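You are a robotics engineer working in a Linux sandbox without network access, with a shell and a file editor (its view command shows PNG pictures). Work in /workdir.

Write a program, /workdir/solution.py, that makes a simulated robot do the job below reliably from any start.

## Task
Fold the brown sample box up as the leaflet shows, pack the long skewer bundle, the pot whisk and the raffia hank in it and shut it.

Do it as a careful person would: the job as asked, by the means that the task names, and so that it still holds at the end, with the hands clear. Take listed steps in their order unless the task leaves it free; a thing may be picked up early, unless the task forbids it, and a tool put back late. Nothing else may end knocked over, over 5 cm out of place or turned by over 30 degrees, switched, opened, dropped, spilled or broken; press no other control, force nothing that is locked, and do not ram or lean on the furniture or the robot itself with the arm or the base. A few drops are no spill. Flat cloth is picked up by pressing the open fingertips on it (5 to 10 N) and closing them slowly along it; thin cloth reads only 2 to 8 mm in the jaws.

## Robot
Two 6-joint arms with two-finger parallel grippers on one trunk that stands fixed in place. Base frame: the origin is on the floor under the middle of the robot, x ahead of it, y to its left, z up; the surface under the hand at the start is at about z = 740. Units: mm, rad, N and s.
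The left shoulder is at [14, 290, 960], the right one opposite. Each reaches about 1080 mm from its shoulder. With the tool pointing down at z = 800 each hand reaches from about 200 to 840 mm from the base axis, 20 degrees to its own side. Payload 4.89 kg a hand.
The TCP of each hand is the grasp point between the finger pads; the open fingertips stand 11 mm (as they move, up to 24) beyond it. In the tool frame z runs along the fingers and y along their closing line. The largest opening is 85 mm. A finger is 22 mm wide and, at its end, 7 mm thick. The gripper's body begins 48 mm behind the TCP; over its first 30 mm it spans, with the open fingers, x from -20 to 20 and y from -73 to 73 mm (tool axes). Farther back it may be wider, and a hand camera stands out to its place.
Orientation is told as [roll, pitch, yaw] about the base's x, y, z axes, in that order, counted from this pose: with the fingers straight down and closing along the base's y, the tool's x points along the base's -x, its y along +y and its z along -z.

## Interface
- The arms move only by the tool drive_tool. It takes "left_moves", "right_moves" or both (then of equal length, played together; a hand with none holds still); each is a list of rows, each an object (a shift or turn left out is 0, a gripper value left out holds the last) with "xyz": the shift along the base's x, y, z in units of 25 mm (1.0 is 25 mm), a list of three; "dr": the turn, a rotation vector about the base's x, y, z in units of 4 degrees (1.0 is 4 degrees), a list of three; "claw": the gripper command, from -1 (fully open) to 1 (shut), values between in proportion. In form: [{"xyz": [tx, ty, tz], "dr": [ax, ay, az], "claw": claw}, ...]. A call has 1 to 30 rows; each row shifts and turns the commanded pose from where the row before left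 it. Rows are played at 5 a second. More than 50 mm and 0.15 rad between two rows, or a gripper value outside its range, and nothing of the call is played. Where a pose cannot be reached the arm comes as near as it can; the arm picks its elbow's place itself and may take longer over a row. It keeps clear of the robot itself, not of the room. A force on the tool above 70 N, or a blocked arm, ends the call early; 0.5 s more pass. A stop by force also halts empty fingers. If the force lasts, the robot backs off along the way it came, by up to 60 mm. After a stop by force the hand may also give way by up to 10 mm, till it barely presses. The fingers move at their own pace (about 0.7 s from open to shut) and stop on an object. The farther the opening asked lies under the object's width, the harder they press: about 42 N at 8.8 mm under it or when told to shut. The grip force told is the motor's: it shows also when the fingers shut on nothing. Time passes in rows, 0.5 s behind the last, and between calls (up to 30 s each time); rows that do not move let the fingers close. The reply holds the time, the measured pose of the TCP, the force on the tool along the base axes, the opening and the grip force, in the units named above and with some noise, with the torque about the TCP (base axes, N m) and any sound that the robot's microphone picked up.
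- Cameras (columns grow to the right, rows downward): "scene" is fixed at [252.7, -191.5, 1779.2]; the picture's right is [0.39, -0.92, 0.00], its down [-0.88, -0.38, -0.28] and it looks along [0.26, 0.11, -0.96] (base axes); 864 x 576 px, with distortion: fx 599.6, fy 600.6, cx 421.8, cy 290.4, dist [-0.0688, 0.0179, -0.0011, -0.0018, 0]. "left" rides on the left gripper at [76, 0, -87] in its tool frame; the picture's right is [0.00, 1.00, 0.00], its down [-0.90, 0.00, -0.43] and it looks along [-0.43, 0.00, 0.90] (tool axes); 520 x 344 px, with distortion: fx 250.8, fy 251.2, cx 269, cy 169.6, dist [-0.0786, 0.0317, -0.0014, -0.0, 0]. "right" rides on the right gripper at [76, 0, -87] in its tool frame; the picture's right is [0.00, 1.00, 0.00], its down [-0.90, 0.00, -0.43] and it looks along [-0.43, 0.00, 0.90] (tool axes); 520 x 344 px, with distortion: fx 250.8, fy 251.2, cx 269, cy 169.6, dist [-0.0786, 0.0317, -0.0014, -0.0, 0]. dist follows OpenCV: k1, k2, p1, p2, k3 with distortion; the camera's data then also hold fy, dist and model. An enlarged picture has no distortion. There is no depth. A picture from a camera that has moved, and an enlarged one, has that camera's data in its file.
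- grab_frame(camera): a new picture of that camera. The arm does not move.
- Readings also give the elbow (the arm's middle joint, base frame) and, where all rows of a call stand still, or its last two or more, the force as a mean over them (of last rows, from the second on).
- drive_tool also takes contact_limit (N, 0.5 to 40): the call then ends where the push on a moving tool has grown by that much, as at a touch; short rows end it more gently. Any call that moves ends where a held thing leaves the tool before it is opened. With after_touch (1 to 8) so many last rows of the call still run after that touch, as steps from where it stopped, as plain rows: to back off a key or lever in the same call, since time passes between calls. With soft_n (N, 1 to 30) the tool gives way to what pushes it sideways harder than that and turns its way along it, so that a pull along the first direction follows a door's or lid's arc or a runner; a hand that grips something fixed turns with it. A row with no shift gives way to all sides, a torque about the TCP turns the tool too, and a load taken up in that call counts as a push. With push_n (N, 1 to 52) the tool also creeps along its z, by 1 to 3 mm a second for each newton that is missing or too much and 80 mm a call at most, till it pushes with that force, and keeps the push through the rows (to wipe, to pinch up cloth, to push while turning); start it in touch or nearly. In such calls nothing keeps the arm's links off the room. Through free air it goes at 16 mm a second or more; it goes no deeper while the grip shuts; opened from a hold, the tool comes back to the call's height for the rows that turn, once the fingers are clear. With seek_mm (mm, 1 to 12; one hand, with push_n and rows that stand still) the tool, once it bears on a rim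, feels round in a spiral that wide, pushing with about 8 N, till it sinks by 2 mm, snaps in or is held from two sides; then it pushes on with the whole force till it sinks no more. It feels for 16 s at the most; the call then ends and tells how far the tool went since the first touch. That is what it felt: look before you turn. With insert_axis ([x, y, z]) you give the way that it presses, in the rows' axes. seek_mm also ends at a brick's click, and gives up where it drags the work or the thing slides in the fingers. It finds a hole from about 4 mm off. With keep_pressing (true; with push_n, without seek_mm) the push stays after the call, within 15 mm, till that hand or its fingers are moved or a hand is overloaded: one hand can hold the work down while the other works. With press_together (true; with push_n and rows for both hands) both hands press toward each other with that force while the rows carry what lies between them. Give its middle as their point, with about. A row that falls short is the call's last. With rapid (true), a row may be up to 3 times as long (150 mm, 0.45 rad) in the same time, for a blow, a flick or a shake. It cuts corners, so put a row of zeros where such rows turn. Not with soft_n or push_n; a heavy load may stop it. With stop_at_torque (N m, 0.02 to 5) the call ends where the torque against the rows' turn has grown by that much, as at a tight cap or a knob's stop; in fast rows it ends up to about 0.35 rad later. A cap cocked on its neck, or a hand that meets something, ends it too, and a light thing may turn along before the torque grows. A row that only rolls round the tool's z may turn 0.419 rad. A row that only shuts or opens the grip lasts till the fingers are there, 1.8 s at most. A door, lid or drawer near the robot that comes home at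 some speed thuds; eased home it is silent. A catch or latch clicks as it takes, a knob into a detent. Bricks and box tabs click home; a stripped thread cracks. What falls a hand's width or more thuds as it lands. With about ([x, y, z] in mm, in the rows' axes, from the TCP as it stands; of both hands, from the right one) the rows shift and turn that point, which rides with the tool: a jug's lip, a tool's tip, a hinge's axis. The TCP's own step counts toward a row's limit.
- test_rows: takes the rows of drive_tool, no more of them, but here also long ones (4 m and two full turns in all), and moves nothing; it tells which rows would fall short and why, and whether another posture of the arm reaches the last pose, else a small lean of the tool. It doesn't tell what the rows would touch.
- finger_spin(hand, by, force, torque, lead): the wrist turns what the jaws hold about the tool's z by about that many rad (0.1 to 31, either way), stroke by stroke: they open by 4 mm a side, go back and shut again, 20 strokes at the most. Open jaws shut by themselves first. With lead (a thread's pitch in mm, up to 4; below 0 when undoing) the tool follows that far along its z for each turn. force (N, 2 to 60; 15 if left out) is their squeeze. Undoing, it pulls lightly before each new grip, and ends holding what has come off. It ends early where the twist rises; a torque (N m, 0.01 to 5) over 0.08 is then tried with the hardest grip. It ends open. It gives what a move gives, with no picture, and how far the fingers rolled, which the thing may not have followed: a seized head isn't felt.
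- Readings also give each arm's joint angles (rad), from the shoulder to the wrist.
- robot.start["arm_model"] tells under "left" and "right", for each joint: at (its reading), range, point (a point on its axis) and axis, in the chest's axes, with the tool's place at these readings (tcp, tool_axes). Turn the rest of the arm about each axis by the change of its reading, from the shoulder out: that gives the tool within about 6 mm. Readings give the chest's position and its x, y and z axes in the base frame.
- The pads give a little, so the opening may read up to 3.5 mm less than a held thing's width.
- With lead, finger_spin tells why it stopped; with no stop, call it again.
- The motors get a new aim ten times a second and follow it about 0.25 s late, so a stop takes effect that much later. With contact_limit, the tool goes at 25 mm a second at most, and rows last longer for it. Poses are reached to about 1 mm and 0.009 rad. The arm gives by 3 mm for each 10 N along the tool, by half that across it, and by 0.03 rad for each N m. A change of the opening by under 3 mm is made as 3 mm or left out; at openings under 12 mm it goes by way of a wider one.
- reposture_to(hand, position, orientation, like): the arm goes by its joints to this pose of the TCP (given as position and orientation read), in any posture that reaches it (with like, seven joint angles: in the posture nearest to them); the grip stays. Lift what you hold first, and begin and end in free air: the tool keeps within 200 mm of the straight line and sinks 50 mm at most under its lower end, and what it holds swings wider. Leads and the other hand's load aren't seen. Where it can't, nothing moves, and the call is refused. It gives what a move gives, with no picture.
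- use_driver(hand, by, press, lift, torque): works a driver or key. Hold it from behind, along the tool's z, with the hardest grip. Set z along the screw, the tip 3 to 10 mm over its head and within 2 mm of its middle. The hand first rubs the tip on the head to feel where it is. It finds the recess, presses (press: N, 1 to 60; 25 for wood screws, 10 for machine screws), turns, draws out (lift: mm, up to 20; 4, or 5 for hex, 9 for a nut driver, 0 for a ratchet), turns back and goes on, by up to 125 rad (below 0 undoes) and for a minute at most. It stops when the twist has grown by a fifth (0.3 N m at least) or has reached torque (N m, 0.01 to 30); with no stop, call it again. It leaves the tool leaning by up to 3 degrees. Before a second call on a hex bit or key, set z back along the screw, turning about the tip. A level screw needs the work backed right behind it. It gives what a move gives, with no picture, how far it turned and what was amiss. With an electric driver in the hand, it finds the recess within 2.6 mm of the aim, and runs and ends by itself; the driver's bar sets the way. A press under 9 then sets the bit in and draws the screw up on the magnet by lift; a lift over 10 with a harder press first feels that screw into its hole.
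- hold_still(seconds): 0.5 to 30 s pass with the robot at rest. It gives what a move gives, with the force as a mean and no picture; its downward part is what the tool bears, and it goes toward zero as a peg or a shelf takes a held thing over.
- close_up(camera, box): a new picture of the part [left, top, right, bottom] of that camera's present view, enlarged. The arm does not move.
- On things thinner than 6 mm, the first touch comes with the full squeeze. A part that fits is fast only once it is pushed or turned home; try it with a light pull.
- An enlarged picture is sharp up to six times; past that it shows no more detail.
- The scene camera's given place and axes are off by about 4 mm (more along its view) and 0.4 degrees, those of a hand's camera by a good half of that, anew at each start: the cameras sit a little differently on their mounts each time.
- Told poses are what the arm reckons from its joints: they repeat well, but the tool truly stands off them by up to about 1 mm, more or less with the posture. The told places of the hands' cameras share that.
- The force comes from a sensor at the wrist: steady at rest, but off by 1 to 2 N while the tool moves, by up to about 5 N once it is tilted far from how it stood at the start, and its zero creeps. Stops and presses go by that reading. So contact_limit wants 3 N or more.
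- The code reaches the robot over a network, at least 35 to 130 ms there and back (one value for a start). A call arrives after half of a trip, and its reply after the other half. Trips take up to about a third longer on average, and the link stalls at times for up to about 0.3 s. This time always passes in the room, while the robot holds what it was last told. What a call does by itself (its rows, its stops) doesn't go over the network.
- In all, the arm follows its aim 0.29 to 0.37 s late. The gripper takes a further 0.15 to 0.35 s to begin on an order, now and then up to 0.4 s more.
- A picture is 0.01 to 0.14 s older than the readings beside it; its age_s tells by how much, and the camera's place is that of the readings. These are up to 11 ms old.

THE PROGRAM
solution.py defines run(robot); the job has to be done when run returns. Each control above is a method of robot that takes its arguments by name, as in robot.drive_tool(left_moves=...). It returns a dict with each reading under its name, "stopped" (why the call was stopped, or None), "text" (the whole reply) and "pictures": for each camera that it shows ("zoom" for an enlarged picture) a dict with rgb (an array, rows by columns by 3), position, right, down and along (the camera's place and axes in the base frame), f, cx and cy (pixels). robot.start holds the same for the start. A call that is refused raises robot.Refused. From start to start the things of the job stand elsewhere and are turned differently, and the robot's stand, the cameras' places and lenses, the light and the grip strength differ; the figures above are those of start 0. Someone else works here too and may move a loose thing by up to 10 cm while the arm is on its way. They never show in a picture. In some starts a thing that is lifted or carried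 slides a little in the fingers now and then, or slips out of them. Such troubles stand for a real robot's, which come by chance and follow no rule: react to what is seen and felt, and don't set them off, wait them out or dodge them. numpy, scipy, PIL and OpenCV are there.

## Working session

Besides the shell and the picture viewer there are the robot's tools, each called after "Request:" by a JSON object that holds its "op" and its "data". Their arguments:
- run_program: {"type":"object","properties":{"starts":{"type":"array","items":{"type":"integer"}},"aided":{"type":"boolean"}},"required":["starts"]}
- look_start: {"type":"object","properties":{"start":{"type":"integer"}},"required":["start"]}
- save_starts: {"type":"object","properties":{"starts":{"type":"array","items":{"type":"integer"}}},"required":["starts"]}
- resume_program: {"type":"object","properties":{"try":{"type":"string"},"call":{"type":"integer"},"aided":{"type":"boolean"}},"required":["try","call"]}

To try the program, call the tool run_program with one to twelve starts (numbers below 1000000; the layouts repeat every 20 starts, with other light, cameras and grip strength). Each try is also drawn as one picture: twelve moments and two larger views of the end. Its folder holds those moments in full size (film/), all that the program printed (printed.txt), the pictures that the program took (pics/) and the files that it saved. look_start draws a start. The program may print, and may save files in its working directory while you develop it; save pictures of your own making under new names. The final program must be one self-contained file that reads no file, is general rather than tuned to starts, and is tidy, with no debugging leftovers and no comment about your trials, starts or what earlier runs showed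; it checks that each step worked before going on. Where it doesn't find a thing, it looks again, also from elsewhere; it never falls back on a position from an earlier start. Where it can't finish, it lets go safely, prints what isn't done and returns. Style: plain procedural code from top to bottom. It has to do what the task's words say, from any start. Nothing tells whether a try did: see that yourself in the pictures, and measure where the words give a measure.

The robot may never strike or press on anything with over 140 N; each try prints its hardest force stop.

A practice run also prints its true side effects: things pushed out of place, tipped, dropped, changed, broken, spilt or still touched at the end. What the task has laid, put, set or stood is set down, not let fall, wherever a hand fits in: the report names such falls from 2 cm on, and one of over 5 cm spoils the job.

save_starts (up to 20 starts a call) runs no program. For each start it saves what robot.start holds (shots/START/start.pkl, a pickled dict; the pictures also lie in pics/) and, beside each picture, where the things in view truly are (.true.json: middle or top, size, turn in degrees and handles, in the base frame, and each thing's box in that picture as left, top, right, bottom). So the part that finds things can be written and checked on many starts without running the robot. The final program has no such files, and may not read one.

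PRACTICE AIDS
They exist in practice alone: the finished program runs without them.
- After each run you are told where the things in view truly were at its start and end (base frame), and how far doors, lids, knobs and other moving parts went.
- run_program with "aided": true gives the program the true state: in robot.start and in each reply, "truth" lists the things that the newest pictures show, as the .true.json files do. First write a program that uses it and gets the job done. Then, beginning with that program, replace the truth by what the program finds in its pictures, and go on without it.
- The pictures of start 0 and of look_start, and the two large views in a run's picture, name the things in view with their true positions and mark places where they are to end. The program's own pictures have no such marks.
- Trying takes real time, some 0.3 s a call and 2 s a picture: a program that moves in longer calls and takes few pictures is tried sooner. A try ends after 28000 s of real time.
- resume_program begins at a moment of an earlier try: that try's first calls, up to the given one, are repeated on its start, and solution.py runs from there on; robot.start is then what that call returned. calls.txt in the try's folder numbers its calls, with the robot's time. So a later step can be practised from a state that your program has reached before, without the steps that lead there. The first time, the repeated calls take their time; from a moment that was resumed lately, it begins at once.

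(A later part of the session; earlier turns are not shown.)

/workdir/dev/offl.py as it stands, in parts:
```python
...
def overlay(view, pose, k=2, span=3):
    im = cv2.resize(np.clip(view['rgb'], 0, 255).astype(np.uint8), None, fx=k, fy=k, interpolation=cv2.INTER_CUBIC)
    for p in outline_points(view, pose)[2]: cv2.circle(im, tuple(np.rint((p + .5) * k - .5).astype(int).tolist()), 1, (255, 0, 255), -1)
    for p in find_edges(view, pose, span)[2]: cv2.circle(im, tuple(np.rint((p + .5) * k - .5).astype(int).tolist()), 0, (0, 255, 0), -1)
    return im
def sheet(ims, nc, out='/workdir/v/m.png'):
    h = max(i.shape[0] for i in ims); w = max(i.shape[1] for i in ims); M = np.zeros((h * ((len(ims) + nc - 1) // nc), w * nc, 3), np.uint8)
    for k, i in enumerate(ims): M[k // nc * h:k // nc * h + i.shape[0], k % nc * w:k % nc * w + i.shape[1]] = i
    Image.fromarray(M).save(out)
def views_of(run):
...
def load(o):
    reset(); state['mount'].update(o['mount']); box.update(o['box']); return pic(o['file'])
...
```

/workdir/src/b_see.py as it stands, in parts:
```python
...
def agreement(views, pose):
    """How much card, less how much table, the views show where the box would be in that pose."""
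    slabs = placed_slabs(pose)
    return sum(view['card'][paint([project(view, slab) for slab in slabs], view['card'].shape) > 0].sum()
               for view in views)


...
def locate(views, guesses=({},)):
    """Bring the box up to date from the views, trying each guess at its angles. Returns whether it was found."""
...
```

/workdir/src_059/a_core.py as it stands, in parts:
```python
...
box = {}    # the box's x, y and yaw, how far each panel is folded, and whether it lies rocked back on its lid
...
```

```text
truly, at the end (base frame, mm): brown sample box middle [502.0, 151.0, 741.0], turned -3.0 degrees; brown sample box inside top [502.0, 153.0, 743.0], turned -3.0 degrees; brown sample box wall top middle [499.0, 85.0, 779.0], turned to 94.3 degrees (shut 90.0, open 0.0); brown sample box front wall middle [499.0, 82.0, 761.0], turned to 89.2 degrees (shut 90.0, open 0.0); brown sample box lid flap middle [499.0, 94.0, 767.0], turned to 86.7 degrees (shut 90.0, open 0.0); brown sample box back wall middle [506.0, 222.0, 761.0], turned to 86.6 degrees (shut 90.0, open 0.0); brown sample box inner wall middle [499.0, 89.0, 760.0], turned to 84.6 degrees (shut 90.0, open 0.0); brown sample box lid middle [503.0, 159.0, 781.0], turned to 92.2 degrees (shut 90.0, open 0.0); brown sample box left lid wing middle [397.0, 161.0, 767.0], turned to 95.0 degrees (shut 90.0, open 0.0); brown sample box left side middle [391.0, 157.0, 761.0], turned to 90.9 degrees (shut 90.0, open 0.0); brown sample box right side middle [613.0, 145.0, 761.0], turned to 90.4 degrees (shut 90.0, open 0.0); goods tray middle [534.0, -313.0, 746.0], turned -102.0 degrees; pink t-shirt middle [817.0, 351.0, 772.0], its own corners (two of the hem, then the upper outer ends) [[896.0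, 356.0, 741.0], [824.0, 347.0, 741.0], [768.0, 449.0, 741.0], [872.0, 274.0, 741.0]], the middle of its top edge [733.0, 373.0, 745.0], 21% lying open; leaflet middle [869.0, 9.0, 873.0], turned -88.0 degrees
truly, parts that move: brown sample box back wall turns from 90 (shut) to 0 (open) degrees: -0 at the start, -0.1 to 91.4 on the way, 86.6 at the end; brown sample box lid turns from 90 (shut) to 0 (open) degrees: 0 at the start, -0.3 to 93.2 on the way, 92.2 at the end; brown sample box right back ear turns from 90 (shut) to 0 (open) degrees: 0 at the start, -78 to 172 on the way, 89.5 at the end; brown sample box right side turns from 90 (shut) to 0 (open) degrees: 0 at the start, 0 to 160.4 on the way, 90.4 at the end; brown sample box left back ear turns from 90 (shut) to 0 (open) degrees: 0 at the start, -78.9 to 172 on the way, 89.8 at the end; brown sample box front wall turns from 90 (shut) to 0 (open) degrees: -0 at the start, -0 to 90.9 on the way, 89.2 at the end; brown sample box left side turns from 90 (shut) to 0 (open) degrees: 0 at the start, 0 to 161.4 on the way, 90.9 at the end; brown sample box wall top turns from 90 (shut) to 0 (open) degrees: -0 at the start, -0 to 98.6 on the way, 94.3 at the end
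The box is folded, packed and shut.

start 160: the program ran to its end; ended at 844 s after 352 calls; force stops 0; side effects: none; picture: runs/063_start160/film.png
truly, at the start (base frame, mm): brown sample box middle [534.0, 143.0, 741.0], turned 2.0 degrees; long skewer bundle middle [497.0, -311.0, 755.0], turned 41.0 degrees; brown sample box inside top [534.0, 145.0, 743.0], turned 2.0 degrees; pot whisk middle [459.0, -265.0, 753.0], turned 41.0 degrees; raffia hank middle [419.0, -220.0, 753.0], turned 41.0 degrees; brown sample box right back ear middle [661.0, 235.0, 741.0], turned to 0.0 degrees (shut 90.0, open 0.0); brown sample box right side middle [664.0, 148.0, 741.0], turned to 0.0 degrees (shut 90.0, open 0.0); goods tray middle [458.0, -266.0, 746.0], turned 41.0 degrees; brown sample box back wall middle [531.0, 232.0, 741.0], turned to -0.0 degrees (shut 90.0, open 0.0); brown sample box right lid wing middle [649.0, 321.0, 741.0], turned to 0.0 degrees (shut 90.0, open 0.0); leaflet middle [829.0, 49.0, 873.0], turned -92.0 degrees; brown sample box lid middle [528.0, 315.0, 741.0], turned to 0.0 degrees (shut 90.0, open 0.0); brown sample box right front ear middle [667.0, 59.0, 741.0], turned to 0.0 degrees (shut 90.0, open 0.0); napkin middle [795.0, -300.0, 767.0], its own corners [[794.0, -337.0, 740.0], [844.0, -298.0, 741.0], [762.0, -174.0, 749.0], [694.0, -282.0, 740.0]], 22% lying open; brown sample box front wall middle [537.0, 55.0, 741.0], turned to -0.0 degrees (shut 90.0, open 0.0); brown sample box wall top middle [538.0, 33.0, 741.0], turned to -0.0 degrees (shut 90.0, open 0.0)
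truly, at the end (base frame, mm): brown sample box middle [474.0, 162.0, 741.0], turned 0.0 degrees; brown sample box inside top [474.0, 164.0, 743.0], turned 0.0 degrees; brown sample box wall top middle [474.0, 96.0, 780.0], turned to 90.3 degrees (shut 90.0, open 0.0); brown sample box front wall middle [474.0, 93.0, 761.0], turned to 89.2 degrees (shut 90.0, open 0.0); brown sample box lid flap middle [474.0, 104.0, 767.0], turned to 86.7 degrees (shut 90.0, open 0.0); brown sample box back wall middle [474.0, 232.0, 761.0], turned to 86.6 degrees (shut 90.0, open 0.0); brown sample box inner wall middle [474.0, 100.0, 761.0], turned to 88.7 degrees (shut 90.0, open 0.0); brown sample box lid middle [474.0, 169.0, 781.0], turned to 92.2 degrees (shut 90.0, open 0.0); goods tray middle [458.0, -266.0, 746.0], turned 41.0 degrees; brown sample box left lid wing middle [368.0, 166.0, 767.0], turned to 94.4 degrees (shut 90.0, open 0.0); brown sample box left side middle [362.0, 161.0, 761.0], turned to 90.1 degrees (shut 90.0, open 0.0); brown sample box right side middle [585.0, 163.0, 761.0], turned to 90.0 degrees (shut 90.0, open 0.0); leaflet middle [829.0, 49.0, 873.0], turned -92.0 degrees; pink t-shirt middle [817.0, 401.0, 772.0], its own corners (two of the hem, then the upper outer ends) [[896.0, 405.0, 741.0], [824.0, 397.0, 741.0], [768.0, 499.0, 741.0], [872.0, 324.0, 741.0]], the middle of its top edge [733.0, 423.0, 745.0], 21% lying open
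truly, parts that move: brown sample box right back ear turns from 90 (shut) to 0 (open) degrees: 0 at the start, -78.9 to 172 on the way, 89.2 at the end; brown sample box right side turns from 90 (shut) to 0 (open) degrees: 0 at the start, 0 to 160.8 on the way, 90 at the end; brown sample box back wall turns from 90 (shut) to 0 (open) degrees: -0 at the start, -0.1 to 91 on the way, 86.6 at the end; brown sample box right lid wing turns from 90 (shut) to 0 (open) degrees: 0 at the start, 0 to 165.9 on the way, 95.2 at the end; brown sample box lid turns from 90 (shut) to 0 (open) degrees: 0 at the start, -0.3 to 93.3 on the way, 92.2 at the end; brown sample box right front ear turns from 90 (shut) to 0 (open) degrees: 0 at the start, -78.9 to 172 on the way, 89.5 at the end; brown sample box front wall turns from 90 (shut) to 0 (open) degrees: -0 at the start, -0 to 90.7 on the way, 89.2 at the end; brown sample box wall top turns from 90 (shut) to 0 (open) degrees: -0 at the start, -0 to 98.6 on the way, 90.3 at the end
The box is folded, packed and shut.

start 166: the program ran to its end; ended at 893 s after 355 calls; force stops 0; side effects: none; picture: runs/063_start166/film.png
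truly, at the start (base frame, mm): brown sample box middle [468.0, 125.0, 741.0], turned -96.0 degrees; long skewer bundle middle [491.0, -149.0, 755.0], turned 162.0 degrees; brown sample box inside top [470.0, 125.0, 743.0], turned -96.0 degrees; pot whisk middle [471.0, -206.0, 753.0], turned 162.0 degrees; raffia hank middle [454.0, -263.0, 753.0], turned 162.0 degrees; brown sample box back wall middle [556.0, 117.0, 741.0], turned to -0.0 degrees (shut 90.0, open 0.0); brown sample box left back ear middle [568.0, 246.0, 741.0], turned to 0.0 degrees (shut 90.0, open 0.0); brown sample box left side middle [481.0, 255.0, 741.0], turned to 0.0 degrees (shut 90.0, open 0.0); brown sample box left lid wing middle [653.0, 229.0, 741.0], turned to 0.0 degrees (shut 90.0, open 0.0); brown sample box lid middle [638.0, 108.0, 741.0], turned to 0.0 degrees (shut 90.0, open 0.0); brown sample box front wall middle [380.0, 134.0, 741.0], turned to -0.0 degrees (shut 90.0, open 0.0); napkin middle [845.0, -300.0, 767.0], its own corners [[844.0, -336.0, 740.0], [894.0, -298.0, 741.0], [812.0, -173.0, 749.0], [744.0, -282.0, 740.0]], 22% lying open; brown sample box left front ear middle [392.0, 264.0, 741.0], turned to 0.0 degrees (shut 90.0, open 0.0); goods tray middle [472.0, -206.0, 746.0], turned 162.0 degrees; brown sample box wall top middle [358.0, 136.0, 741.0], turned to -0.0 degrees (shut 90.0, open 0.0); brown sample box right back ear middle [542.0, -13.0, 741.0], turned to 0.0 degrees (shut 90.0, open 0.0)
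truly, at the end (base frame, mm): brown sample box middle [517.0, 163.0, 741.0], turned -3.0 degrees; brown sample box inside top [517.0, 165.0, 743.0], turned -3.0 degrees; brown sample box wall top middle [514.0, 97.0, 779.0], turned to 93.6 degrees (shut 90.0, open 0.0); brown sample box front wall middle [514.0, 94.0, 761.0], turned to 89.2 degrees (shut 90.0, open 0.0); brown sample box lid flap middle [514.0, 106.0, 766.0], turned to 86.2 degrees (shut 90.0, open 0.0); brown sample box inner wall middle [514.0, 101.0, 761.0], turned to 85.3 degrees (shut 90.0, open 0.0); brown sample box back wall middle [521.0, 233.0, 761.0], turned to 86.6 degrees (shut 90.0, open 0.0); goods tray middle [472.0, -206.0, 746.0], turned 162.0 degrees; brown sample box lid middle [518.0, 170.0, 780.0], turned to 92.8 degrees (shut 90.0, open 0.0); brown sample box left side middle [406.0, 169.0, 761.0], turned to 90.7 degrees (shut 90.0, open 0.0); brown sample box right side middle [628.0, 157.0, 761.0], turned to 90.7 degrees (shut 90.0, open 0.0); pink t-shirt middle [867.0, 401.0, 772.0], its own corners (two of the hem, then the upper outer ends) [[946.0, 406.0, 741.0], [874.0, 397.0, 741.0], [818.0, 499.0, 741.0], [922.0, 324.0, 741.0]], the middle of its top edge [783.0, 423.0, 745.0], 21% lying open
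truly, parts that move: brown sample box back wall turns from 90 (shut) to 0 (open) degrees: -0 at the start, -0.1 to 90.9 on the way, 86.6 at the end; brown sample box left back ear turns from 90 (shut) to 0 (open) degrees: 0 at the start, -78.9 to 172 on the way, 89.3 at the end; brown sample box left side turns from 90 (shut) to 0 (open) degrees: 0 at the start, 0 to 161.1 on the way, 90.7 at the end; brown sample box left lid wing turns from 90 (shut) to 0 (open) degrees: 0 at the start, 0 to 164.6 on the way, 94.7 at the end; brown sample box lid turns from 90 (shut) to 0 (open) degrees: 0 at the start, -0.2 to 93.4 on the way, 92.8 at the end; brown sample box front wall turns from 90 (shut) to 0 (open) degrees: -0 at the start, -0 to 90.8 on the way, 89.2 at the end; brown sample box left front ear turns from 90 (shut) to 0 (open) degrees: 0 at the start, -78.9 to 172 on the way, 89.5 at the end; brown sample box wall top turns from 90 (shut) to 0 (open) degrees: -0 at the start, -0 to 98.6 on the way, 93.6 at the end
The box is folded, packed and shut.

start 167: the program ran to its end; ended at 938 s after 379 calls; force stops 0; side effects: none; picture: runs/063_start167/film.png
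truly, at the start (base frame, mm): brown sample box middle [512.0, 115.0, 741.0], turned -91.0 degrees; long skewer bundle middle [465.0, -303.0, 755.0], turned -83.0 degrees; brown sample box inside top [514.0, 115.0, 743.0], turned -91.0 degrees; pot whisk middle [525.0, -297.0, 753.0], turned -83.0 degrees; raffia hank middle [584.0, -289.0, 753.0], turned -83.0 degrees; goods tray middle [524.0, -296.0, 746.0], turned -83.0 degrees; brown sample box back wall middle [600.0, 114.0, 741.0], turned to -0.0 degrees (shut 90.0, open 0.0); brown sample box front wall middle [424.0, 116.0, 741.0], turned to -0.0 degrees (shut 90.0, open 0.0); brown sample box left side middle [513.0, 246.0, 741.0], turned to 0.0 degrees (shut 90.0, open 0.0); brown sample box left back ear middle [601.0, 245.0, 741.0], turned to 0.0 degrees (shut 90.0, open 0.0); brown sample box lid middle [683.0, 114.0, 741.0], turned to 0.0 degrees (shut 90.0, open 0.0); brown sample box right side middle [511.0, -16.0, 741.0], turned to 0.0 degrees (shut 90.0, open 0.0); brown sample box wall top middle [402.0, 116.0, 741.0], turned to -0.0 degrees (shut 90.0, open 0.0); brown sample box right back ear middle [598.0, -16.0, 741.0], turned to 0.0 degrees (shut 90.0, open 0.0); brown sample box inner wall middle [380.0, 116.0, 741.0], turned to 0.0 degrees (shut 90.0, open 0.0); brown sample box left front ear middle [424.0, 246.0, 741.0], turned to 0.0 degrees (shut 90.0, open 0.0)
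truly, at the end (base frame, mm): brown sample box middle [517.0, 125.0, 741.0], turned -3.0 degrees; brown sample box inside top [518.0, 127.0, 743.0], turned -3.0 degrees; brown sample box wall top middle [514.0, 59.0, 779.0], turned to 94.9 degrees (shut 90.0, open 0.0); brown sample box lid flap middle [514.0, 68.0, 770.0], turned to 87.3 degrees (shut 90.0, open 0.0); brown sample box front wall middle [513.0, 56.0, 761.0], turned to 89.2 degrees (shut 90.0, open 0.0); brown sample box inner wall middle [514.0, 63.0, 760.0], turned to 84.0 degrees (shut 90.0, open 0.0); brown sample box back wall middle [521.0, 195.0, 761.0], turned to 86.5 degrees (shut 90.0, open 0.0); brown sample box lid middle [518.0, 133.0, 782.0], turned to 91.3 degrees (shut 90.0, open 0.0); goods tray middle [524.0, -296.0, 746.0], turned -83.0 degrees; brown sample box left lid wing middle [412.0, 136.0, 768.0], turned to 95.6 degrees (shut 90.0, open 0.0); brown sample box left side middle [406.0, 132.0, 761.0], turned to 90.5 degrees (shut 90.0, open 0.0); brown sample box right side middle [629.0, 119.0, 761.0], turned to 90.0 degrees (shut 90.0, open 0.0); pink t-shirt middle [867.0, 351.0, 772.0], its own corners (two of the hem, then the upper outer ends) [[946.0, 356.0, 741.0], [874.0, 347.0, 741.0], [818.0, 449.0, 741.0], [922.0, 274.0, 741.0]], the middle of its top edge [783.0, 373.0, 745.0], 21% lying open; leaflet middle [884.0, 5.0, 873.0], turned -90.0 degrees
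truly, parts that move: brown sample box back wall turns from 90 (shut) to 0 (open) degrees: -0 at the start, -0.1 to 91.3 on the way, 86.5 at the end; brown sample box front wall turns from 90 (shut) to 0 (open) degrees: -0 at the start, -0 to 90.8 on the way, 89.2 at the end; brown sample box left side turns from 90 (shut) to 0 (open) degrees: 0 at the start, 0 to 161.2 on the way, 90.5 at the end; brown sample box left back ear turns from 90 (shut) to 0 (open) degrees: 0 at the start, -78.9 to 172 on the way, 89.3 at the end; brown sample box lid turns from 90 (shut) to 0 (open) degrees: 0 at the start, -0.2 to 93 on the way, 91.3 at the end; brown sample box right side turns from 90 (shut) to 0 (open) degrees: 0 at the start, 0 to 160.6 on the way, 90 at the end; brown sample box wall top turns from 90 (shut) to 0 (open) degrees: -0 at the start, -0 to 98.7 on the way, 94.9 at the end; brown sample box right back ear turns from 90 (shut) to 0 (open) degrees: 0 at the start, -78.8 to 172 on the way, 89.2 at the end
The box is folded, packed and shut.

start 168: the program ran to its end; ended at 903 s after 364 calls; force stops 0; side effects: none; picture: runs/063_start168/film.png
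truly, at the start (base frame, mm): brown sample box middle [482.0, 160.0, 741.0], turned 54.0 degrees; long skewer bundle middle [639.0, -193.0, 755.0], turned 96.0 degrees; brown sample box inside top [480.0, 161.0, 743.0], turned 54.0 degrees; pot whisk middle [579.0, -197.0, 753.0], turned 96.0 degrees; raffia hank middle [519.0, -205.0, 753.0], turned 96.0 degrees; goods tray middle [579.0, -199.0, 746.0], turned 96.0 degrees; napkin middle [845.0, -350.0, 767.0], its own corners [[844.0, -386.0, 740.0], [894.0, -348.0, 741.0], [812.0, -223.0, 749.0], [744.0, -332.0, 740.0]], 22% lying open; brown sample box front wall middle [553.0, 108.0, 741.0], turned to -0.0 degrees (shut 90.0, open 0.0); brown sample box wall top middle [572.0, 95.0, 741.0], turned to -0.0 degrees (shut 90.0, open 0.0); brown sample box inner wall middle [589.0, 83.0, 741.0], turned to -0.0 degrees (shut 90.0, open 0.0); brown sample box right side middle [557.0, 266.0, 741.0], turned to 0.0 degrees (shut 90.0, open 0.0); brown sample box right front ear middle [630.0, 214.0, 741.0], turned to -0.0 degrees (shut 90.0, open 0.0); brown sample box back wall middle [410.0, 211.0, 741.0], turned to -0.0 degrees (shut 90.0, open 0.0); brown sample box right back ear middle [486.0, 317.0, 741.0], turned to 0.0 degrees (shut 90.0, open 0.0); brown sample box left side middle [406.0, 53.0, 741.0], turned to 0.0 degrees (shut 90.0, open 0.0); brown sample box left front ear middle [478.0, 2.0, 741.0], turned to 0.0 degrees (shut 90.0, open 0.0)
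truly, at the end (base frame, mm): brown sample box middle [525.0, 164.0, 741.0], turned 0.0 degrees; brown sample box inside top [525.0, 166.0, 743.0], turned 0.0 degrees; brown sample box wall top middle [525.0, 98.0, 779.0], turned to 93.5 degrees (shut 90.0, open 0.0); brown sample box front wall middle [525.0, 95.0, 761.0], turned to 89.2 degrees (shut 90.0, open 0.0); brown sample box lid flap middle [525.0, 107.0, 766.0], turned to 86.3 degrees (shut 90.0, open 0.0); brown sample box back wall middle [525.0, 235.0, 761.0], turned to 86.6 degrees (shut 90.0, open 0.0); brown sample box inner wall middle [525.0, 102.0, 761.0], turned to 85.4 degrees (shut 90.0, open 0.0); goods tray middle [579.0, -199.0, 746.0], turned 96.0 degrees; brown sample box lid middle [525.0, 172.0, 780.0], turned to 92.6 degrees (shut 90.0, open 0.0); brown sample box left lid wing middle [419.0, 169.0, 766.0], turned to 95.5 degrees (shut 90.0, open 0.0); brown sample box left side middle [413.0, 164.0, 761.0], turned to 89.5 degrees (shut 90.0, open 0.0); brown sample box right side middle [636.0, 165.0, 761.0], turned to 91.9 degrees (shut 90.0, open 0.0); pink t-shirt middle [867.0, 351.0, 772.0], its own corners (two of the hem, then the upper outer ends) [[946.0, 356.0, 741.0], [874.0, 347.0, 741.0], [818.0, 449.0, 741.0], [922.0, 274.0, 741.0]], the middle of its top edge [783.0, 373.0, 745.0], 21% lying open; leaflet middle [901.0, 34.0, 873.0], turned -89.0 degrees; top frame middle [450.0, 720.0, 745.0], turned -90.0 degrees
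truly, parts that move: brown sample box front wall turns from 90 (shut) to 0 (open) degrees: -0 at the start, -0 to 91.1 on the way, 89.2 at the end; brown sample box wall top turns from 90 (shut) to 0 (open) degrees: -0 at the start, -0 to 99.2 on the way, 93.5 at the end; brown sample box inner wall turns from 90 (shut) to 0 (open) degrees: -0 at the start, -0 to 109.7 on the way, 85.4 at the end; brown sample box right side turns from 90 (shut) to 0 (open) degrees: 0 at the start, 0 to 160.7 on the way, 91.9 at the end; brown sample box right front ear turns from 90 (shut) to 0 (open) degrees: -0 at the start, -78.9 to 172 on the way, 89.5 at the end; brown sample box back wall turns from 90 (shut) to 0 (open) degrees: -0 at the start, -0.1 to 91.1 on the way, 86.6 at the end; brown sample box right back ear turns from 90 (shut) to 0 (open) degrees: 0 at the start, -78.9 to 172 on the way, 89.3 at the end; brown sample box left side turns from 90 (shut) to 0 (open) degrees: 0 at the start, 0 to 161.2 on the way, 89.5 at the end
The box is folded, packed and shut.

start 169: the program ran to its end; ended at 975 s after 386 calls; force stops 0; side effects: none; picture: runs/063_start169/film.png
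truly, at the start (base frame, mm): brown sample box middle [469.0, 63.0, 741.0], turned -160.0 degrees; long skewer bundle middle [558.0, -319.0, 755.0], turned 93.0 degrees; brown sample box inside top [470.0, 62.0, 743.0], turned -160.0 degrees; pot whisk middle [498.0, -321.0, 753.0], turned 93.0 degrees; raffia hank middle [438.0, -325.0, 753.0], turned 93.0 degrees; goods tray middle [498.0, -322.0, 746.0], turned 93.0 degrees; brown sample box left side middle [592.0, 107.0, 741.0], turned to 0.0 degrees (shut 90.0, open 0.0); brown sample box lid flap middle [553.0, -172.0, 741.0], turned to 0.0 degrees (shut 90.0, open 0.0); brown sample box left front ear middle [562.0, 191.0, 741.0], turned to 0.0 degrees (shut 90.0, open 0.0); brown sample box left back ear middle [621.0, 25.0, 741.0], turned to 0.0 degrees (shut 90.0, open 0.0); leaflet middle [855.0, 16.0, 873.0], turned -92.0 degrees; brown sample box right lid wing middle [414.0, -141.0, 741.0], turned to 0.0 degrees (shut 90.0, open 0.0); napkin middle [795.0, -350.0, 767.0], its own corners [[794.0, -386.0, 740.0], [844.0, -348.0, 741.0], [762.0, -223.0, 749.0], [694.0, -332.0, 740.0]], 22% lying open; brown sample box front wall middle [439.0, 146.0, 741.0], turned to -0.0 degrees (shut 90.0, open 0.0); brown sample box wall top middle [432.0, 168.0, 741.0], turned to -0.0 degrees (shut 90.0, open 0.0); brown sample box back wall middle [499.0, -20.0, 741.0], turned to -0.0 degrees (shut 90.0, open 0.0)
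truly, at the end (base frame, mm): brown sample box inside top [520.0, 169.0, 743.0], turned -1.0 degrees; brown sample box wall top middle [519.0, 102.0, 780.0], turned to 90.0 degrees (shut 90.0, open 0.0); brown sample box front wall middle [519.0, 98.0, 761.0], turned to 89.2 degrees (shut 90.0, open 0.0); brown sample box back wall middle [521.0, 238.0, 761.0], turned to 86.7 degrees (shut 90.0, open 0.0); brown sample box inner wall middle [519.0, 105.0, 761.0], turned to 89.0 degrees (shut 90.0, open 0.0); brown sample box lid flap middle [519.0, 110.0, 764.0], turned to 85.5 degrees (shut 90.0, open 0.0); brown sample box lid middle [520.0, 175.0, 779.0], turned to 93.7 degrees (shut 90.0, open 0.0); brown sample box left lid wing middle [415.0, 174.0, 765.0], turned to 96.2 degrees (shut 90.0, open 0.0); brown sample box left side middle [409.0, 170.0, 761.0], turned to 91.0 degrees (shut 90.0, open 0.0); brown sample box right side middle [631.0, 166.0, 761.0], turned to 90.5 degrees (shut 90.0, open 0.0); goods tray middle [498.0, -322.0, 746.0], turned 93.0 degrees; pink t-shirt middle [817.0, 351.0, 772.0], its own corners (two of the hem, then the upper outer ends) [[896.0, 356.0, 741.0], [824.0, 347.0, 741.0], [768.0, 449.0, 741.0], [872.0, 274.0, 741.0]], the middle of its top edge [733.0, 373.0, 745.0], 21% lying open; leaflet middle [855.0, 16.0, 873.0], turned -92.0 degrees
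truly, parts that move: brown sample box left side turns from 90 (shut) to 0 (open) degrees: 0 at the start, 0 to 161.1 on the way, 91 at the end; brown sample box lid flap turns from 90 (shut) to 0 (open) degrees: 0 at the start, 0 to 124 on the way, 85.5 at the end; brown sample box left front ear turns from 90 (shut) to 0 (open) degrees: 0 at the start, -78.9 to 172 on the way, 89.5 at the end; brown sample box left back ear turns from 90 (shut) to 0 (open) degrees: 0 at the start, -78.9 to 172 on the way, 89.3 at the end; brown sample box right lid wing turns from 90 (shut) to 0 (open) degrees: 0 at the start, 0 to 165.7 on the way, 95.2 at the end; brown sample box front wall turns from 90 (shut) to 0 (open) degrees: -0 at the start, -0 to 91.2 on the way, 89.2 at the end; brown sample box wall top turns from 90 (shut) to 0 (open) degrees: -0 at the start, -0 to 98.8 on the way, 90 at the end; brown sample box back wall turns from 90 (shut) to 0 (open) degrees: -0 at the start, -0.1 to 91 on the way, 86.7 at the end
The box is folded, packed and shut.

start 170: the program ran to its end; ended at 894 s after 364 calls; force stops 0; side effects: none; picture: runs/063_start170/film.png
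truly, at the start (base frame, mm): brown sample box middle [461.0, 192.0, 741.0], turned -37.0 degrees; long skewer bundle middle [458.0, -200.0, 755.0], turned -112.0 degrees; brown sample box inside top [462.0, 194.0, 743.0], turned -37.0 degrees; pot whisk middle [513.0, -223.0, 753.0], turned -112.0 degrees; raffia hank middle [569.0, -244.0, 753.0], turned -112.0 degrees; brown sample box right back ear middle [618.0, 184.0, 741.0], turned to 0.0 degrees (shut 90.0, open 0.0); brown sample box back wall middle [514.0, 263.0, 741.0], turned to -0.0 degrees (shut 90.0, open 0.0); brown sample box right lid wing middle [662.0, 259.0, 741.0], turned to 0.0 degrees (shut 90.0, open 0.0); brown sample box lid middle [564.0, 329.0, 741.0], turned to 0.0 degrees (shut 90.0, open 0.0); brown sample box right side middle [565.0, 114.0, 741.0], turned to 0.0 degrees (shut 90.0, open 0.0); brown sample box lid flap middle [611.0, 392.0, 741.0], turned to 0.0 degrees (shut 90.0, open 0.0); brown sample box left back ear middle [409.0, 340.0, 741.0], turned to 0.0 degrees (shut 90.0, open 0.0); brown sample box left lid wing middle [469.0, 404.0, 741.0], turned to 0.0 degrees (shut 90.0, open 0.0); brown sample box right front ear middle [512.0, 43.0, 741.0], turned to 0.0 degrees (shut 90.0, open 0.0); brown sample box front wall middle [408.0, 122.0, 741.0], turned to -0.0 degrees (shut 90.0, open 0.0); goods tray middle [514.0, -222.0, 746.0], turned -112.0 degrees
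truly, at the end (base frame, mm): brown sample box middle [522.0, 147.0, 741.0], turned -4.0 degrees; brown sample box inside top [522.0, 149.0, 743.0], turned -4.0 degrees; brown sample box wall top middle [517.0, 81.0, 779.0], turned to 93.6 degrees (shut 90.0, open 0.0); brown sample box front wall middle [517.0, 78.0, 761.0], turned to 89.2 degrees (shut 90.0, open 0.0); brown sample box lid flap middle [518.0, 89.0, 767.0], turned to 86.7 degrees (shut 90.0, open 0.0); brown sample box back wall middle [526.0, 217.0, 761.0], turned to 86.6 degrees (shut 90.0, open 0.0); brown sample box inner wall middle [518.0, 85.0, 761.0], turned to 85.4 degrees (shut 90.0, open 0.0); goods tray middle [514.0, -222.0, 746.0], turned -112.0 degrees; brown sample box lid middle [522.0, 154.0, 781.0], turned to 92.2 degrees (shut 90.0, open 0.0); brown sample box left lid wing middle [416.0, 158.0, 767.0], turned to 94.8 degrees (shut 90.0, open 0.0); brown sample box left side middle [410.0, 154.0, 761.0], turned to 90.0 degrees (shut 90.0, open 0.0); brown sample box right side middle [633.0, 140.0, 761.0], turned to 90.6 degrees (shut 90.0, open 0.0); pink t-shirt middle [817.0, 401.0, 772.0], its own corners (two of the hem, then the upper outer ends) [[896.0, 406.0, 741.0], [824.0, 397.0, 741.0], [768.0, 499.0, 741.0], [872.0, 324.0, 741.0]], the middle of its top edge [733.0, 423.0, 745.0], 21% lying open
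truly, parts that move: brown sample box right back ear turns from 90 (shut) to 0 (open) degrees: 0 at the start, -78.3 to 172 on the way, 89.3 at the end; brown sample box back wall turns from 90 (shut) to 0 (open) degrees: -0 at the start, -0.1 to 91.3 on the way, 86.6 at the end; brown sample box right lid wing turns from 90 (shut) to 0 (open) degrees: 0 at the start, 0 to 167.4 on the way, 96.1 at the end; brown sample box lid turns from 90 (shut) to 0 (open) degrees: 0 at the start, -0.7 to 92.6 on the way, 92.2 at the end; brown sample box right side turns from 90 (shut) to 0 (open) degrees: 0 at the start, 0 to 160.5 on the way, 90.6 at the end; brown sample box lid flap turns from 90 (shut) to 0 (open) degrees: 0 at the start, 0 to 130.3 on the way, 86.7 at the end; brown sample box left back ear turns from 90 (shut) to 0 (open) degrees: 0 at the start, -78.9 to 172 on the way, 89.3 at the end; brown sample box left lid wing turns from 90 (shut) to 0 (open) degrees: 0 at the start, 0 to 164.8 on the way, 94.8 at the end
The box is folded, packed and shut.
```

```bash
cd /workdir; python3 dev/rep.py 063 | cut -c1-230; awk '/checkpoint 5 /,0' runs/063_start175/log.txt | head -24 | cut -c1-200; echo; for d in runs/059_* runs/063_*; do echo -n "${d:5} "; awk '/checkpoint 5 /,/checkpoint 6 /' $d/log.txt | grep -o "FLA=.*(.*)" | tr '\n' ' '; echo; done
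```

```text
_start160 cp ('13', '352') box 474.5,159.8,0.6 maxerr 23 drag 3 cage 0 stops 0 notloc 0 sides 90 91 tucks 1 press 1 wings 95 94 flap 21,21,77 picks 3 lid 92 miss 0
      SHOVE after step 10 [-70.  60.   0.] ... 
_start163 cp ('13', '467') box 517.9,114.8,-2.0 maxerr 17 drag 1 cage 2 stops 0 notloc 0 sides 90 91 tucks 3 press 1 wings 96 94 flap 23,23,76 picks 5 lid 44,92 miss 0
_start164 cp ('13', '364') box 445.9,130.9,0.1 maxerr 14 drag 2 cage 2 stops 0 notloc 0 sides 90 90 tucks 1 press 1 wings 96 94 flap 22,22,74 picks 3 lid 93 miss 0
      SHOVE after step 8 [-85.   0.   0.] ... 
_start165 cp ('13', '348') box 466.6,147.6,0.0 maxerr 14 drag 2 cage 1 stops 0 notloc 0 sides 91 88 tucks 1 press 1 wings 98 94 flap 22,22,73 picks 3 lid 92 miss 0
_start166 cp ('13', '355') box 516.1,164.4,-3.1 maxerr 15 drag 1 cage 2 stops 0 notloc 0 sides 91 87 tucks 1 press 1 wings 97 95 flap 21,21,74 picks 3 lid 93 miss 0
_start167 cp ('13', '379') box 516.4,123.5,-3.3 maxerr 17 drag 1 cage 2 stops 0 notloc 0 sides 90 90 tucks 1 press 1 wings 94 96 flap 22,22,79 picks 3 lid 44,91 miss 0
_start168 cp ('13', '364') box 522.5,163.6,-0.0 maxerr 17 drag 4 cage 1 stops 0 notloc 0 sides 90 89 tucks 1 press 1 wings 95 96 flap 22,22,73 picks 3 lid 93 miss 0
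      SHOVE after step 10 [ 0. 85.  0.] ... 
_start169 cp ('13', '386') box 519.0,167.4,-1.4 maxerr 14 drag 4 cage 3 stops 0 notloc 0 sides 90 91 tucks 1 press 1 wings 95 96 flap 23,18,69 picks 3 lid 94 miss 0
      SHOVE after step 8 [ 0. 85.  0.] ... 
_start170 cp ('13', '364') box 521.2,146.5,-3.7 maxerr 14 drag 4 cage 1 stops 0 notloc 0 sides 90 91 tucks 1 press 1 wings 96 95 flap 24,24,73 picks 3 lid 92 miss 0
      SHOVE after step 7 [-85.   0.   0.] ... 
_start172 cp ('13', '357') box 493.1,148.7,0.3 maxerr 14 drag 2 cage 2 stops 0 notloc 0 sides 90 89 tucks 1 press 1 wings 95 96 flap 22,23,74 picks 3 lid 92 miss 0
_start175 cp ('6', '178') box 489.0,138.1,-0.7 maxerr 3 drag 2 cage 1 stops 0 notloc 1 sides 90 91 tucks 1 press 1 wings   flap  picks 0 lid  miss 0
      TROUBLE the back wall does not come up ... 
      TROUBLE the back wall does not come up ... 
      TROUBLE the back wall does not come up ... 
_start179 cp ('13', '403') box 501.5,149.2,-3.2 maxerr 16 drag 3 cage 3 stops 0 notloc 0 sides 89 91 tucks 1 press 1 wings 96 95 flap 21,21,76 picks 3 lid 44,92 miss 0
      SHOVE after step 8 [-70.  60.   0.] ... 
== checkpoint 5 call 171 t=451.1
[172] hover:609 L(-10.0,320.4,279.4) F(1,-0,-1) w85.2 R(0.0,128.0,55.0) F(0,0,-2) w0.0/25N |d -2.2,1.6,0.4 
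  [173] LOCATE True 1.00 at 489.7,137.9,-0.8 err 0.3,-1.1,-0.5 
[174] hold_down:638 R(0.3,127.1,8.4) F(1,0,-1) w0.0/21N |d -0.3,1.1,0.5 
[175] keep_pressing:624 R(0.5,127.3,7.6) F(-4,-9,43) w0.0/21N |d -0.3,1.1,0.5 
[176] look:432 L(-0.9,318.4,282.3) F(1,0,-2) w85.2 |d -0.3,1.1,0.5 
  [177] LOCATE True 0.90 at 489.7,136.0,-0.8 err 0.3,-3.0,-0.5 FLA=40(0)
[178] let_go:645 R(-2.3,129.2,14.2) F(0,0,-2) w0.0/25N |d -2.0,2.8,0.7 
== checkpoint 6 call 178 t=463.8
[179] hover:609 L(-9.8,320.7,280.0) F(2,0,-1) w85.2 R(0.7,-17.9,55.9) F(0,0,-2) w0.0/24N |d -2.1,2.8,0.6 
  [180] LOCATE True 1.00 at 488.1,136.8,-0.7 err 0.5,-2.0,-0.6 
[181] hold_down:638 R(1.1,-18.2,9.0) F(0,1,-2) w0.0/25N |d -0.5,2.0,0.6 
[182] keep_pressing:624 R(1.4,-18.1,7.7) F(-4,-3,25) w0.0/21N |d -0.5,2.0,0.6 
[183] look:432 L(-0.7,184.3,282.0) F(1,1,-2) w85.2 |d -0.5,2.2,0.5 
  [184] LOCATE True 1.00 at 488.9,137.0,-0.7 err 1.3,-2.0,-0.5 BW=1(0) LID=-1(0)
[185] scoop_lid:862 L(0.2,259.2,38.3) F(1,-0,-2) w69.2 |d -1.3,2.0,0.5 
[186] scoop_lid:863 L(-0.1,230.7,31.1) F(1,1,1) w69.5 |d -1.3,2.0,0.5 
[187] scoop_lid:864 L(0.5,16.9,171.2) F(2,1,-2) w69.2 |d -1.3,2.0,0.5 
[188] scoop_lid:864 L(-0.2,199.9,113.8) F(1,0,-2) w69.2 |d -1.3,2.0,0.5 
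[189] scoop_lid:864 L(0.1,231.6,125.9) F(1,0,-1) w69.2 |d -1.3,2.0,0.5 
[190] look:432 L(-0.8,183.3,282.2) F(0,1,-1) w85.2 |d -1.3,2.0,0.5 
  [191] LOCATE True 0.99 at 489.1,137.8,-0.7 err 1.5,-1.2,-0.5 BW=1(0) LID=-2(-0)
[192] scoop_lid:862 L(-0.1,258.9,38.2) F(2,0,-1) w70.4 |d -1.5,1.2,0.5 
[193] scoop_lid:863 L(-0.0,230.8,31.2) F(1,3,1) w70.7 |d -1.3,1.2,0.5 

059_start141 FLA=0(0) FLA=22(22) 
059_start144 FLA=-1(0) FLA=20(22) 
059_start145 FLA=-0(0) FLA=22(22) 
059_start152 FLA=1(0) FLA=22(23) 
059_start153 FLA=2(0) FLA=20(21) 
059_start154 FLA=2(0) FLA=22(22) 
059_start156 FLA=-1(0) FLA=23(22) 
059_start157 FLA=-1(0) FLA=19(22) 
059_start158 FLA=6(0) FLA=25(22) 
059_start159 FLA=3(0) FLA=21(22) 
063_start160 FLA=1(0) FLA=20(21) 
063_start163 FLA=-0(0) FLA=21(23) 
063_start164 FLA=2(0) FLA=21(22) 
063_start165 FLA=1(0) FLA=19(22) 
063_start166 FLA=2(0) FLA=21(21) 
063_start167 FLA=-2(0) FLA=20(22) 
063_start168 FLA=-2(0) FLA=22(22) 
063_start169 FLA=1(0) FLA=23(23) 
063_start170 FLA=3(0) FLA=25(24) 
063_start172 FLA=3(0) FLA=23(22) 
063_start175 FLA=40(0) 
063_start179 FLA=-2(0) FLA=21(21) 
```

```bash
cd /workdir; python3 - <<'E'
exec(open('dev/offl.py').read())
V=[o for o in views_of('063_start175') if o['n'] in (177,184)]
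ims=[]
for o in V[:1]:
    v=load(o); g=[{'flap':a} for a in range(0,45,5)]
    print([round(agreement([v],dict(box,**x))) for x in g])
    ok=locate([v],g); print(o['n'],ok,{k:round(box[k]) for k in ('x','y','flap')})
    ims.append(cv2.resize(overlay(v,box),None,fx=.75,fy=.75,interpolation=cv2.INTER_AREA))
    ims.append(cv2.resize(np.dstack([(np.clip(v['warmth']*400+128,0,255)).astype(np.uint8)]*3),None,fx=1.5,fy=1.5))
sheet(ims,2)
E
for s in 163 167 179; do echo == $s; awk '/checkpoint 12 /,0' runs/063_start$s/log.txt | cut -c1-170 | grep -v "hover\|look" | cut -d'|' -f1,2 | sed 's/|d [-0-9.,]*//' | head -44 | tail -32; done | head -70
```

```text
[6541, 6649, 6649, 6652, 6655, 6660, 6660, 6667, 6672]
177 True {'x': 490, 'y': 136, 'flap': 40}
== 163
[434] swing:1119 L(0.0,34.7,81.0) F(0,4,3) w0.0/11N  tilt1 LID=46
[435] swing:1119 L(0.0,29.0,74.3) F(-1,3,4) w0.0/11N  LID=54
[436] swing:1119 L(0.4,20.5,70.2) F(-1,3,3) w0.0/11N  FBE=97 LID=60
[437] swing_lid:1128 R(0.3,-69.1,39.8) F(1,-5,21) w0.0/11N  FLA=78
[438] swing:1119 L(0.3,11.8,69.4) F(-1,8,7) w0.0/11N  FBE=100 LID=64 FLA=82
[439] swing:1119 L(0.9,1.6,67.0) F(-0,6,6) w0.0/11N  FBE=101 LID=70 FLA=91
[440] swing:1119 L(0.9,-1.0,61.1) F(-1,3,9) w0.0/12N  LID=75 FLA=94
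[441] swing:1119 L(0.9,-1.1,60.7) F(-7,7,31) w0.0/11N  
[442] swing_lid:1131 R(-2.2,-95.2,52.5) F(-0,1,-1) w0.0/17N  FLA=92
[443] swing_lid:1133 R(-9.5,-219.9,278.8) F(-0,0,0) w85.3  NBE=101
[444] shut_lid:1144 L(1.3,-0.8,60.2) F(-10,6,55) w0.0/11N  NBE=91 FBE=91 WT=95 IW=84 FLA=89
[445] shut_lid:1146 L(0.4,-2.7,70.6) F(-1,1,2) w0.0/11N  LID=67 FLA=76
  [447] LOCATE True 1.00 at 517.9,118.7,-2.0 err 0.3,1.5,-0.0 BW=56(52) LID=39(44)
  [449] LOCATE True 1.00 at 518.0,116.6,-1.9 err 0.4,-0.6,0.2 
[450] swing_lid:1122 R(0.1,-69.0,41.2) F(-0,-0,-1) w0.0/17N  
[451] keep_pressing:624 R(0.2,-68.8,39.9) F(-5,-4,22) w0.0/12N  
[452] push_back_wall_up:1106 L(0.3,116.8,188.3) F(-1,1,3) w0.0/17N  
[453] push_back_wall_up:1107 L(0.3,38.1,85.2) F(-0,2,3) w0.0/11N  BW=75 LID=61
[454] swing:1119 L(0.1,33.3,81.3) F(-0,1,3) w0.0/11N  BW=77 LID=63
[455] swing:1119 L(0.3,27.9,74.3) F(0,0,3) w0.0/11N  BW=80 LID=67
[456] swing:1119 L(0.5,19.2,70.4) F(-1,1,3) w0.0/11N  BW=85
[457] swing_lid:1128 R(0.6,-68.8,40.2) F(-4,-0,20) w0.0/11N  
[458] swing:1119 L(0.8,10.6,69.4) F(-0,6,5) w0.0/11N  BW=91 LID=64 FLA=89
[459] swing:1119 L(1.0,0.6,66.8) F(-0,5,5) w0.0/11N  LID=70 FLA=97
[460] swing:1119 L(0.8,-1.6,60.7) F(-1,3,5) w0.0/11N  LID=75 FLA=100
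[461] swing:1119 L(0.9,-2.7,53.2) F(-3,3,9) w0.0/11N  LID=83
[462] swing_lid:1131 R(0.3,-95.2,52.1) F(0,1,-0) w0.0/17N  LID=84 FLA=94
[463] swing_lid:1133 R(-10.4,-220.1,280.1) F(-0,1,-0) w85.3  
[464] shut_lid:1144 L(1.1,-3.4,42.6) F(-2,0,7) w0.0/10N  LID=93 FLA=87
[465] shut_lid:1146 L(0.6,-3.7,71.1) F(-0,0,2) w0.0/17N  NBE=89 FBE=89 BW=86
  [467] LOCATE True 1.00 at 517.9,114.8,-2.0 err -0.1,-2.2,-0.1 BW=90(86) LID=92(92)
== checkpoint 13 call 467 t=1120.5
== 167
[346] swing:1119 L(-0.5,36.0,80.5) F(0,3,0) w0.0/34N  LID=45
[347] swing:1119 L(-0.5,30.4,74.4) F(-1,3,1) w0.0/34N  LID=52
[348] swing:1119 L(-0.5,22.1,69.7) F(1,2,1) w0.0/34N  LID=60
[349] swing_lid:1128 R(0.7,-69.6,40.2) F(1,-4,19) w0.0/34N  FLA=78
[350] swing:1119 L(0.2,12.9,68.9) F(0,7,4) w0.0/34N  NBE=101 LID=63 FLA=83
[351] swing:1119 L(0.2,3.0,66.2) F(-0,4,3) w0.0/34N  LID=70 FLA=91
[352] swing:1119 L(0.1,0.4,60.0) F(-0,2,4) w0.0/34N  LID=76 FLA=95
[353] swing:1119 L(0.1,0.3,59.6) F(-5,5,26) w0.0/34N  
[354] swing_lid:1131 R(-1.3,-95.7,52.3) F(-0,0,-0) w0.0/35N  
[355] swing_lid:1133 R(-9.9,-220.1,279.6) F(-0,0,-0) w85.2  FBE=102
[356] shut_lid:1144 L(0.3,0.1,59.0) F(-11,4,51) w0.0/34N  NBE=98 FBE=97 WT=95 IW=84
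[357] shut_lid:1146 L(-0.5,-1.3,70.5) F(-1,0,0) w0.0/34N  NBE=93 FBE=91 LID=67 FLA=79
  [359] LOCATE True 1.00 at 516.2,127.8,-3.3 err -0.8,2.8,-0.1 BW=57(52) LID=39(44)
  [361] LOCATE True 1.00 at 517.1,125.3,-2.4 err -0.1,0.1,0.7 
[362] swing_lid:1122 R(0.6,-69.2,40.8) F(-1,-0,-0) w0.0/35N  
[363] keep_pressing:624 R(0.4,-68.8,40.1) F(-3,-3,20) w0.0/34N  
[364] push_back_wall_up:1106 L(0.2,117.8,188.7) F(-0,-0,-0) w0.0/35N  
[365] push_back_wall_up:1107 L(0.5,41.1,85.3) F(-1,0,0) w0.0/35N  BW=74 LID=61
[366] swing:1119 L(0.3,36.2,81.1) F(-0,0,1) w0.0/34N  BW=76 LID=62
[367] swing:1119 L(0.2,30.2,74.5) F(-0,-0,1) w0.0/34N  BW=80 LID=66
[368] swing:1119 L(0.3,22.0,70.4) F(-1,1,0) w0.0/34N  BW=85
[369] swing_lid:1128 R(0.7,-68.8,40.2) F(-1,-3,21) w0.0/34N  
[370] swing:1119 L(0.1,12.1,69.2) F(-0,4,2) w0.0/34N  BW=91 LID=63 FLA=90
[371] swing:1119 L(0.1,3.3,66.5) F(-1,4,3) w0.0/34N  LID=69 FLA=98
[372] swing:1119 L(0.2,1.0,60.5) F(-2,3,4) w0.0/34N  LID=75 FLA=102
[373] swing:1119 L(-0.0,-0.4,53.3) F(-2,3,8) w0.0/34N  LID=82
[374] swing_lid:1131 R(-1.1,-95.1,53.1) F(-0,0,-0) w0.0/35N  LID=85 FLA=94
[375] swing_lid:1133 R(-10.4,-220.1,279.6) F(0,1,0) w85.2  
[376] shut_lid:1144 L(0.6,-0.8,42.6) F(-1,-0,5) w0.0/34N  LID=93 FLA=87
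[377] shut_lid:1146 L(0.9,-0.8,70.6) F(-1,-0,-1) w0.0/36N  NBE=89 FBE=89 BW=86 LID=91
  [379] LOCATE True 1.00 at 516.4,123.5,-3.3 err -0.6,-1.5,-0.1 BW=90(86) LID=92(91)
== checkpoint 13 call 379 t=938.2
== 179
[370] swing:1119 L(-0.7,35.8,80.4) F(1,3,2) w0.0/24N  LID=45
[371] swing:1119 L(-0.5,29.8,73.2) F(-1,2,3) w0.0/24N  LID=53
[372] swing:1119 L(-0.7,21.3,69.5) F(1,1,3) w0.0/24N  LID=60
```

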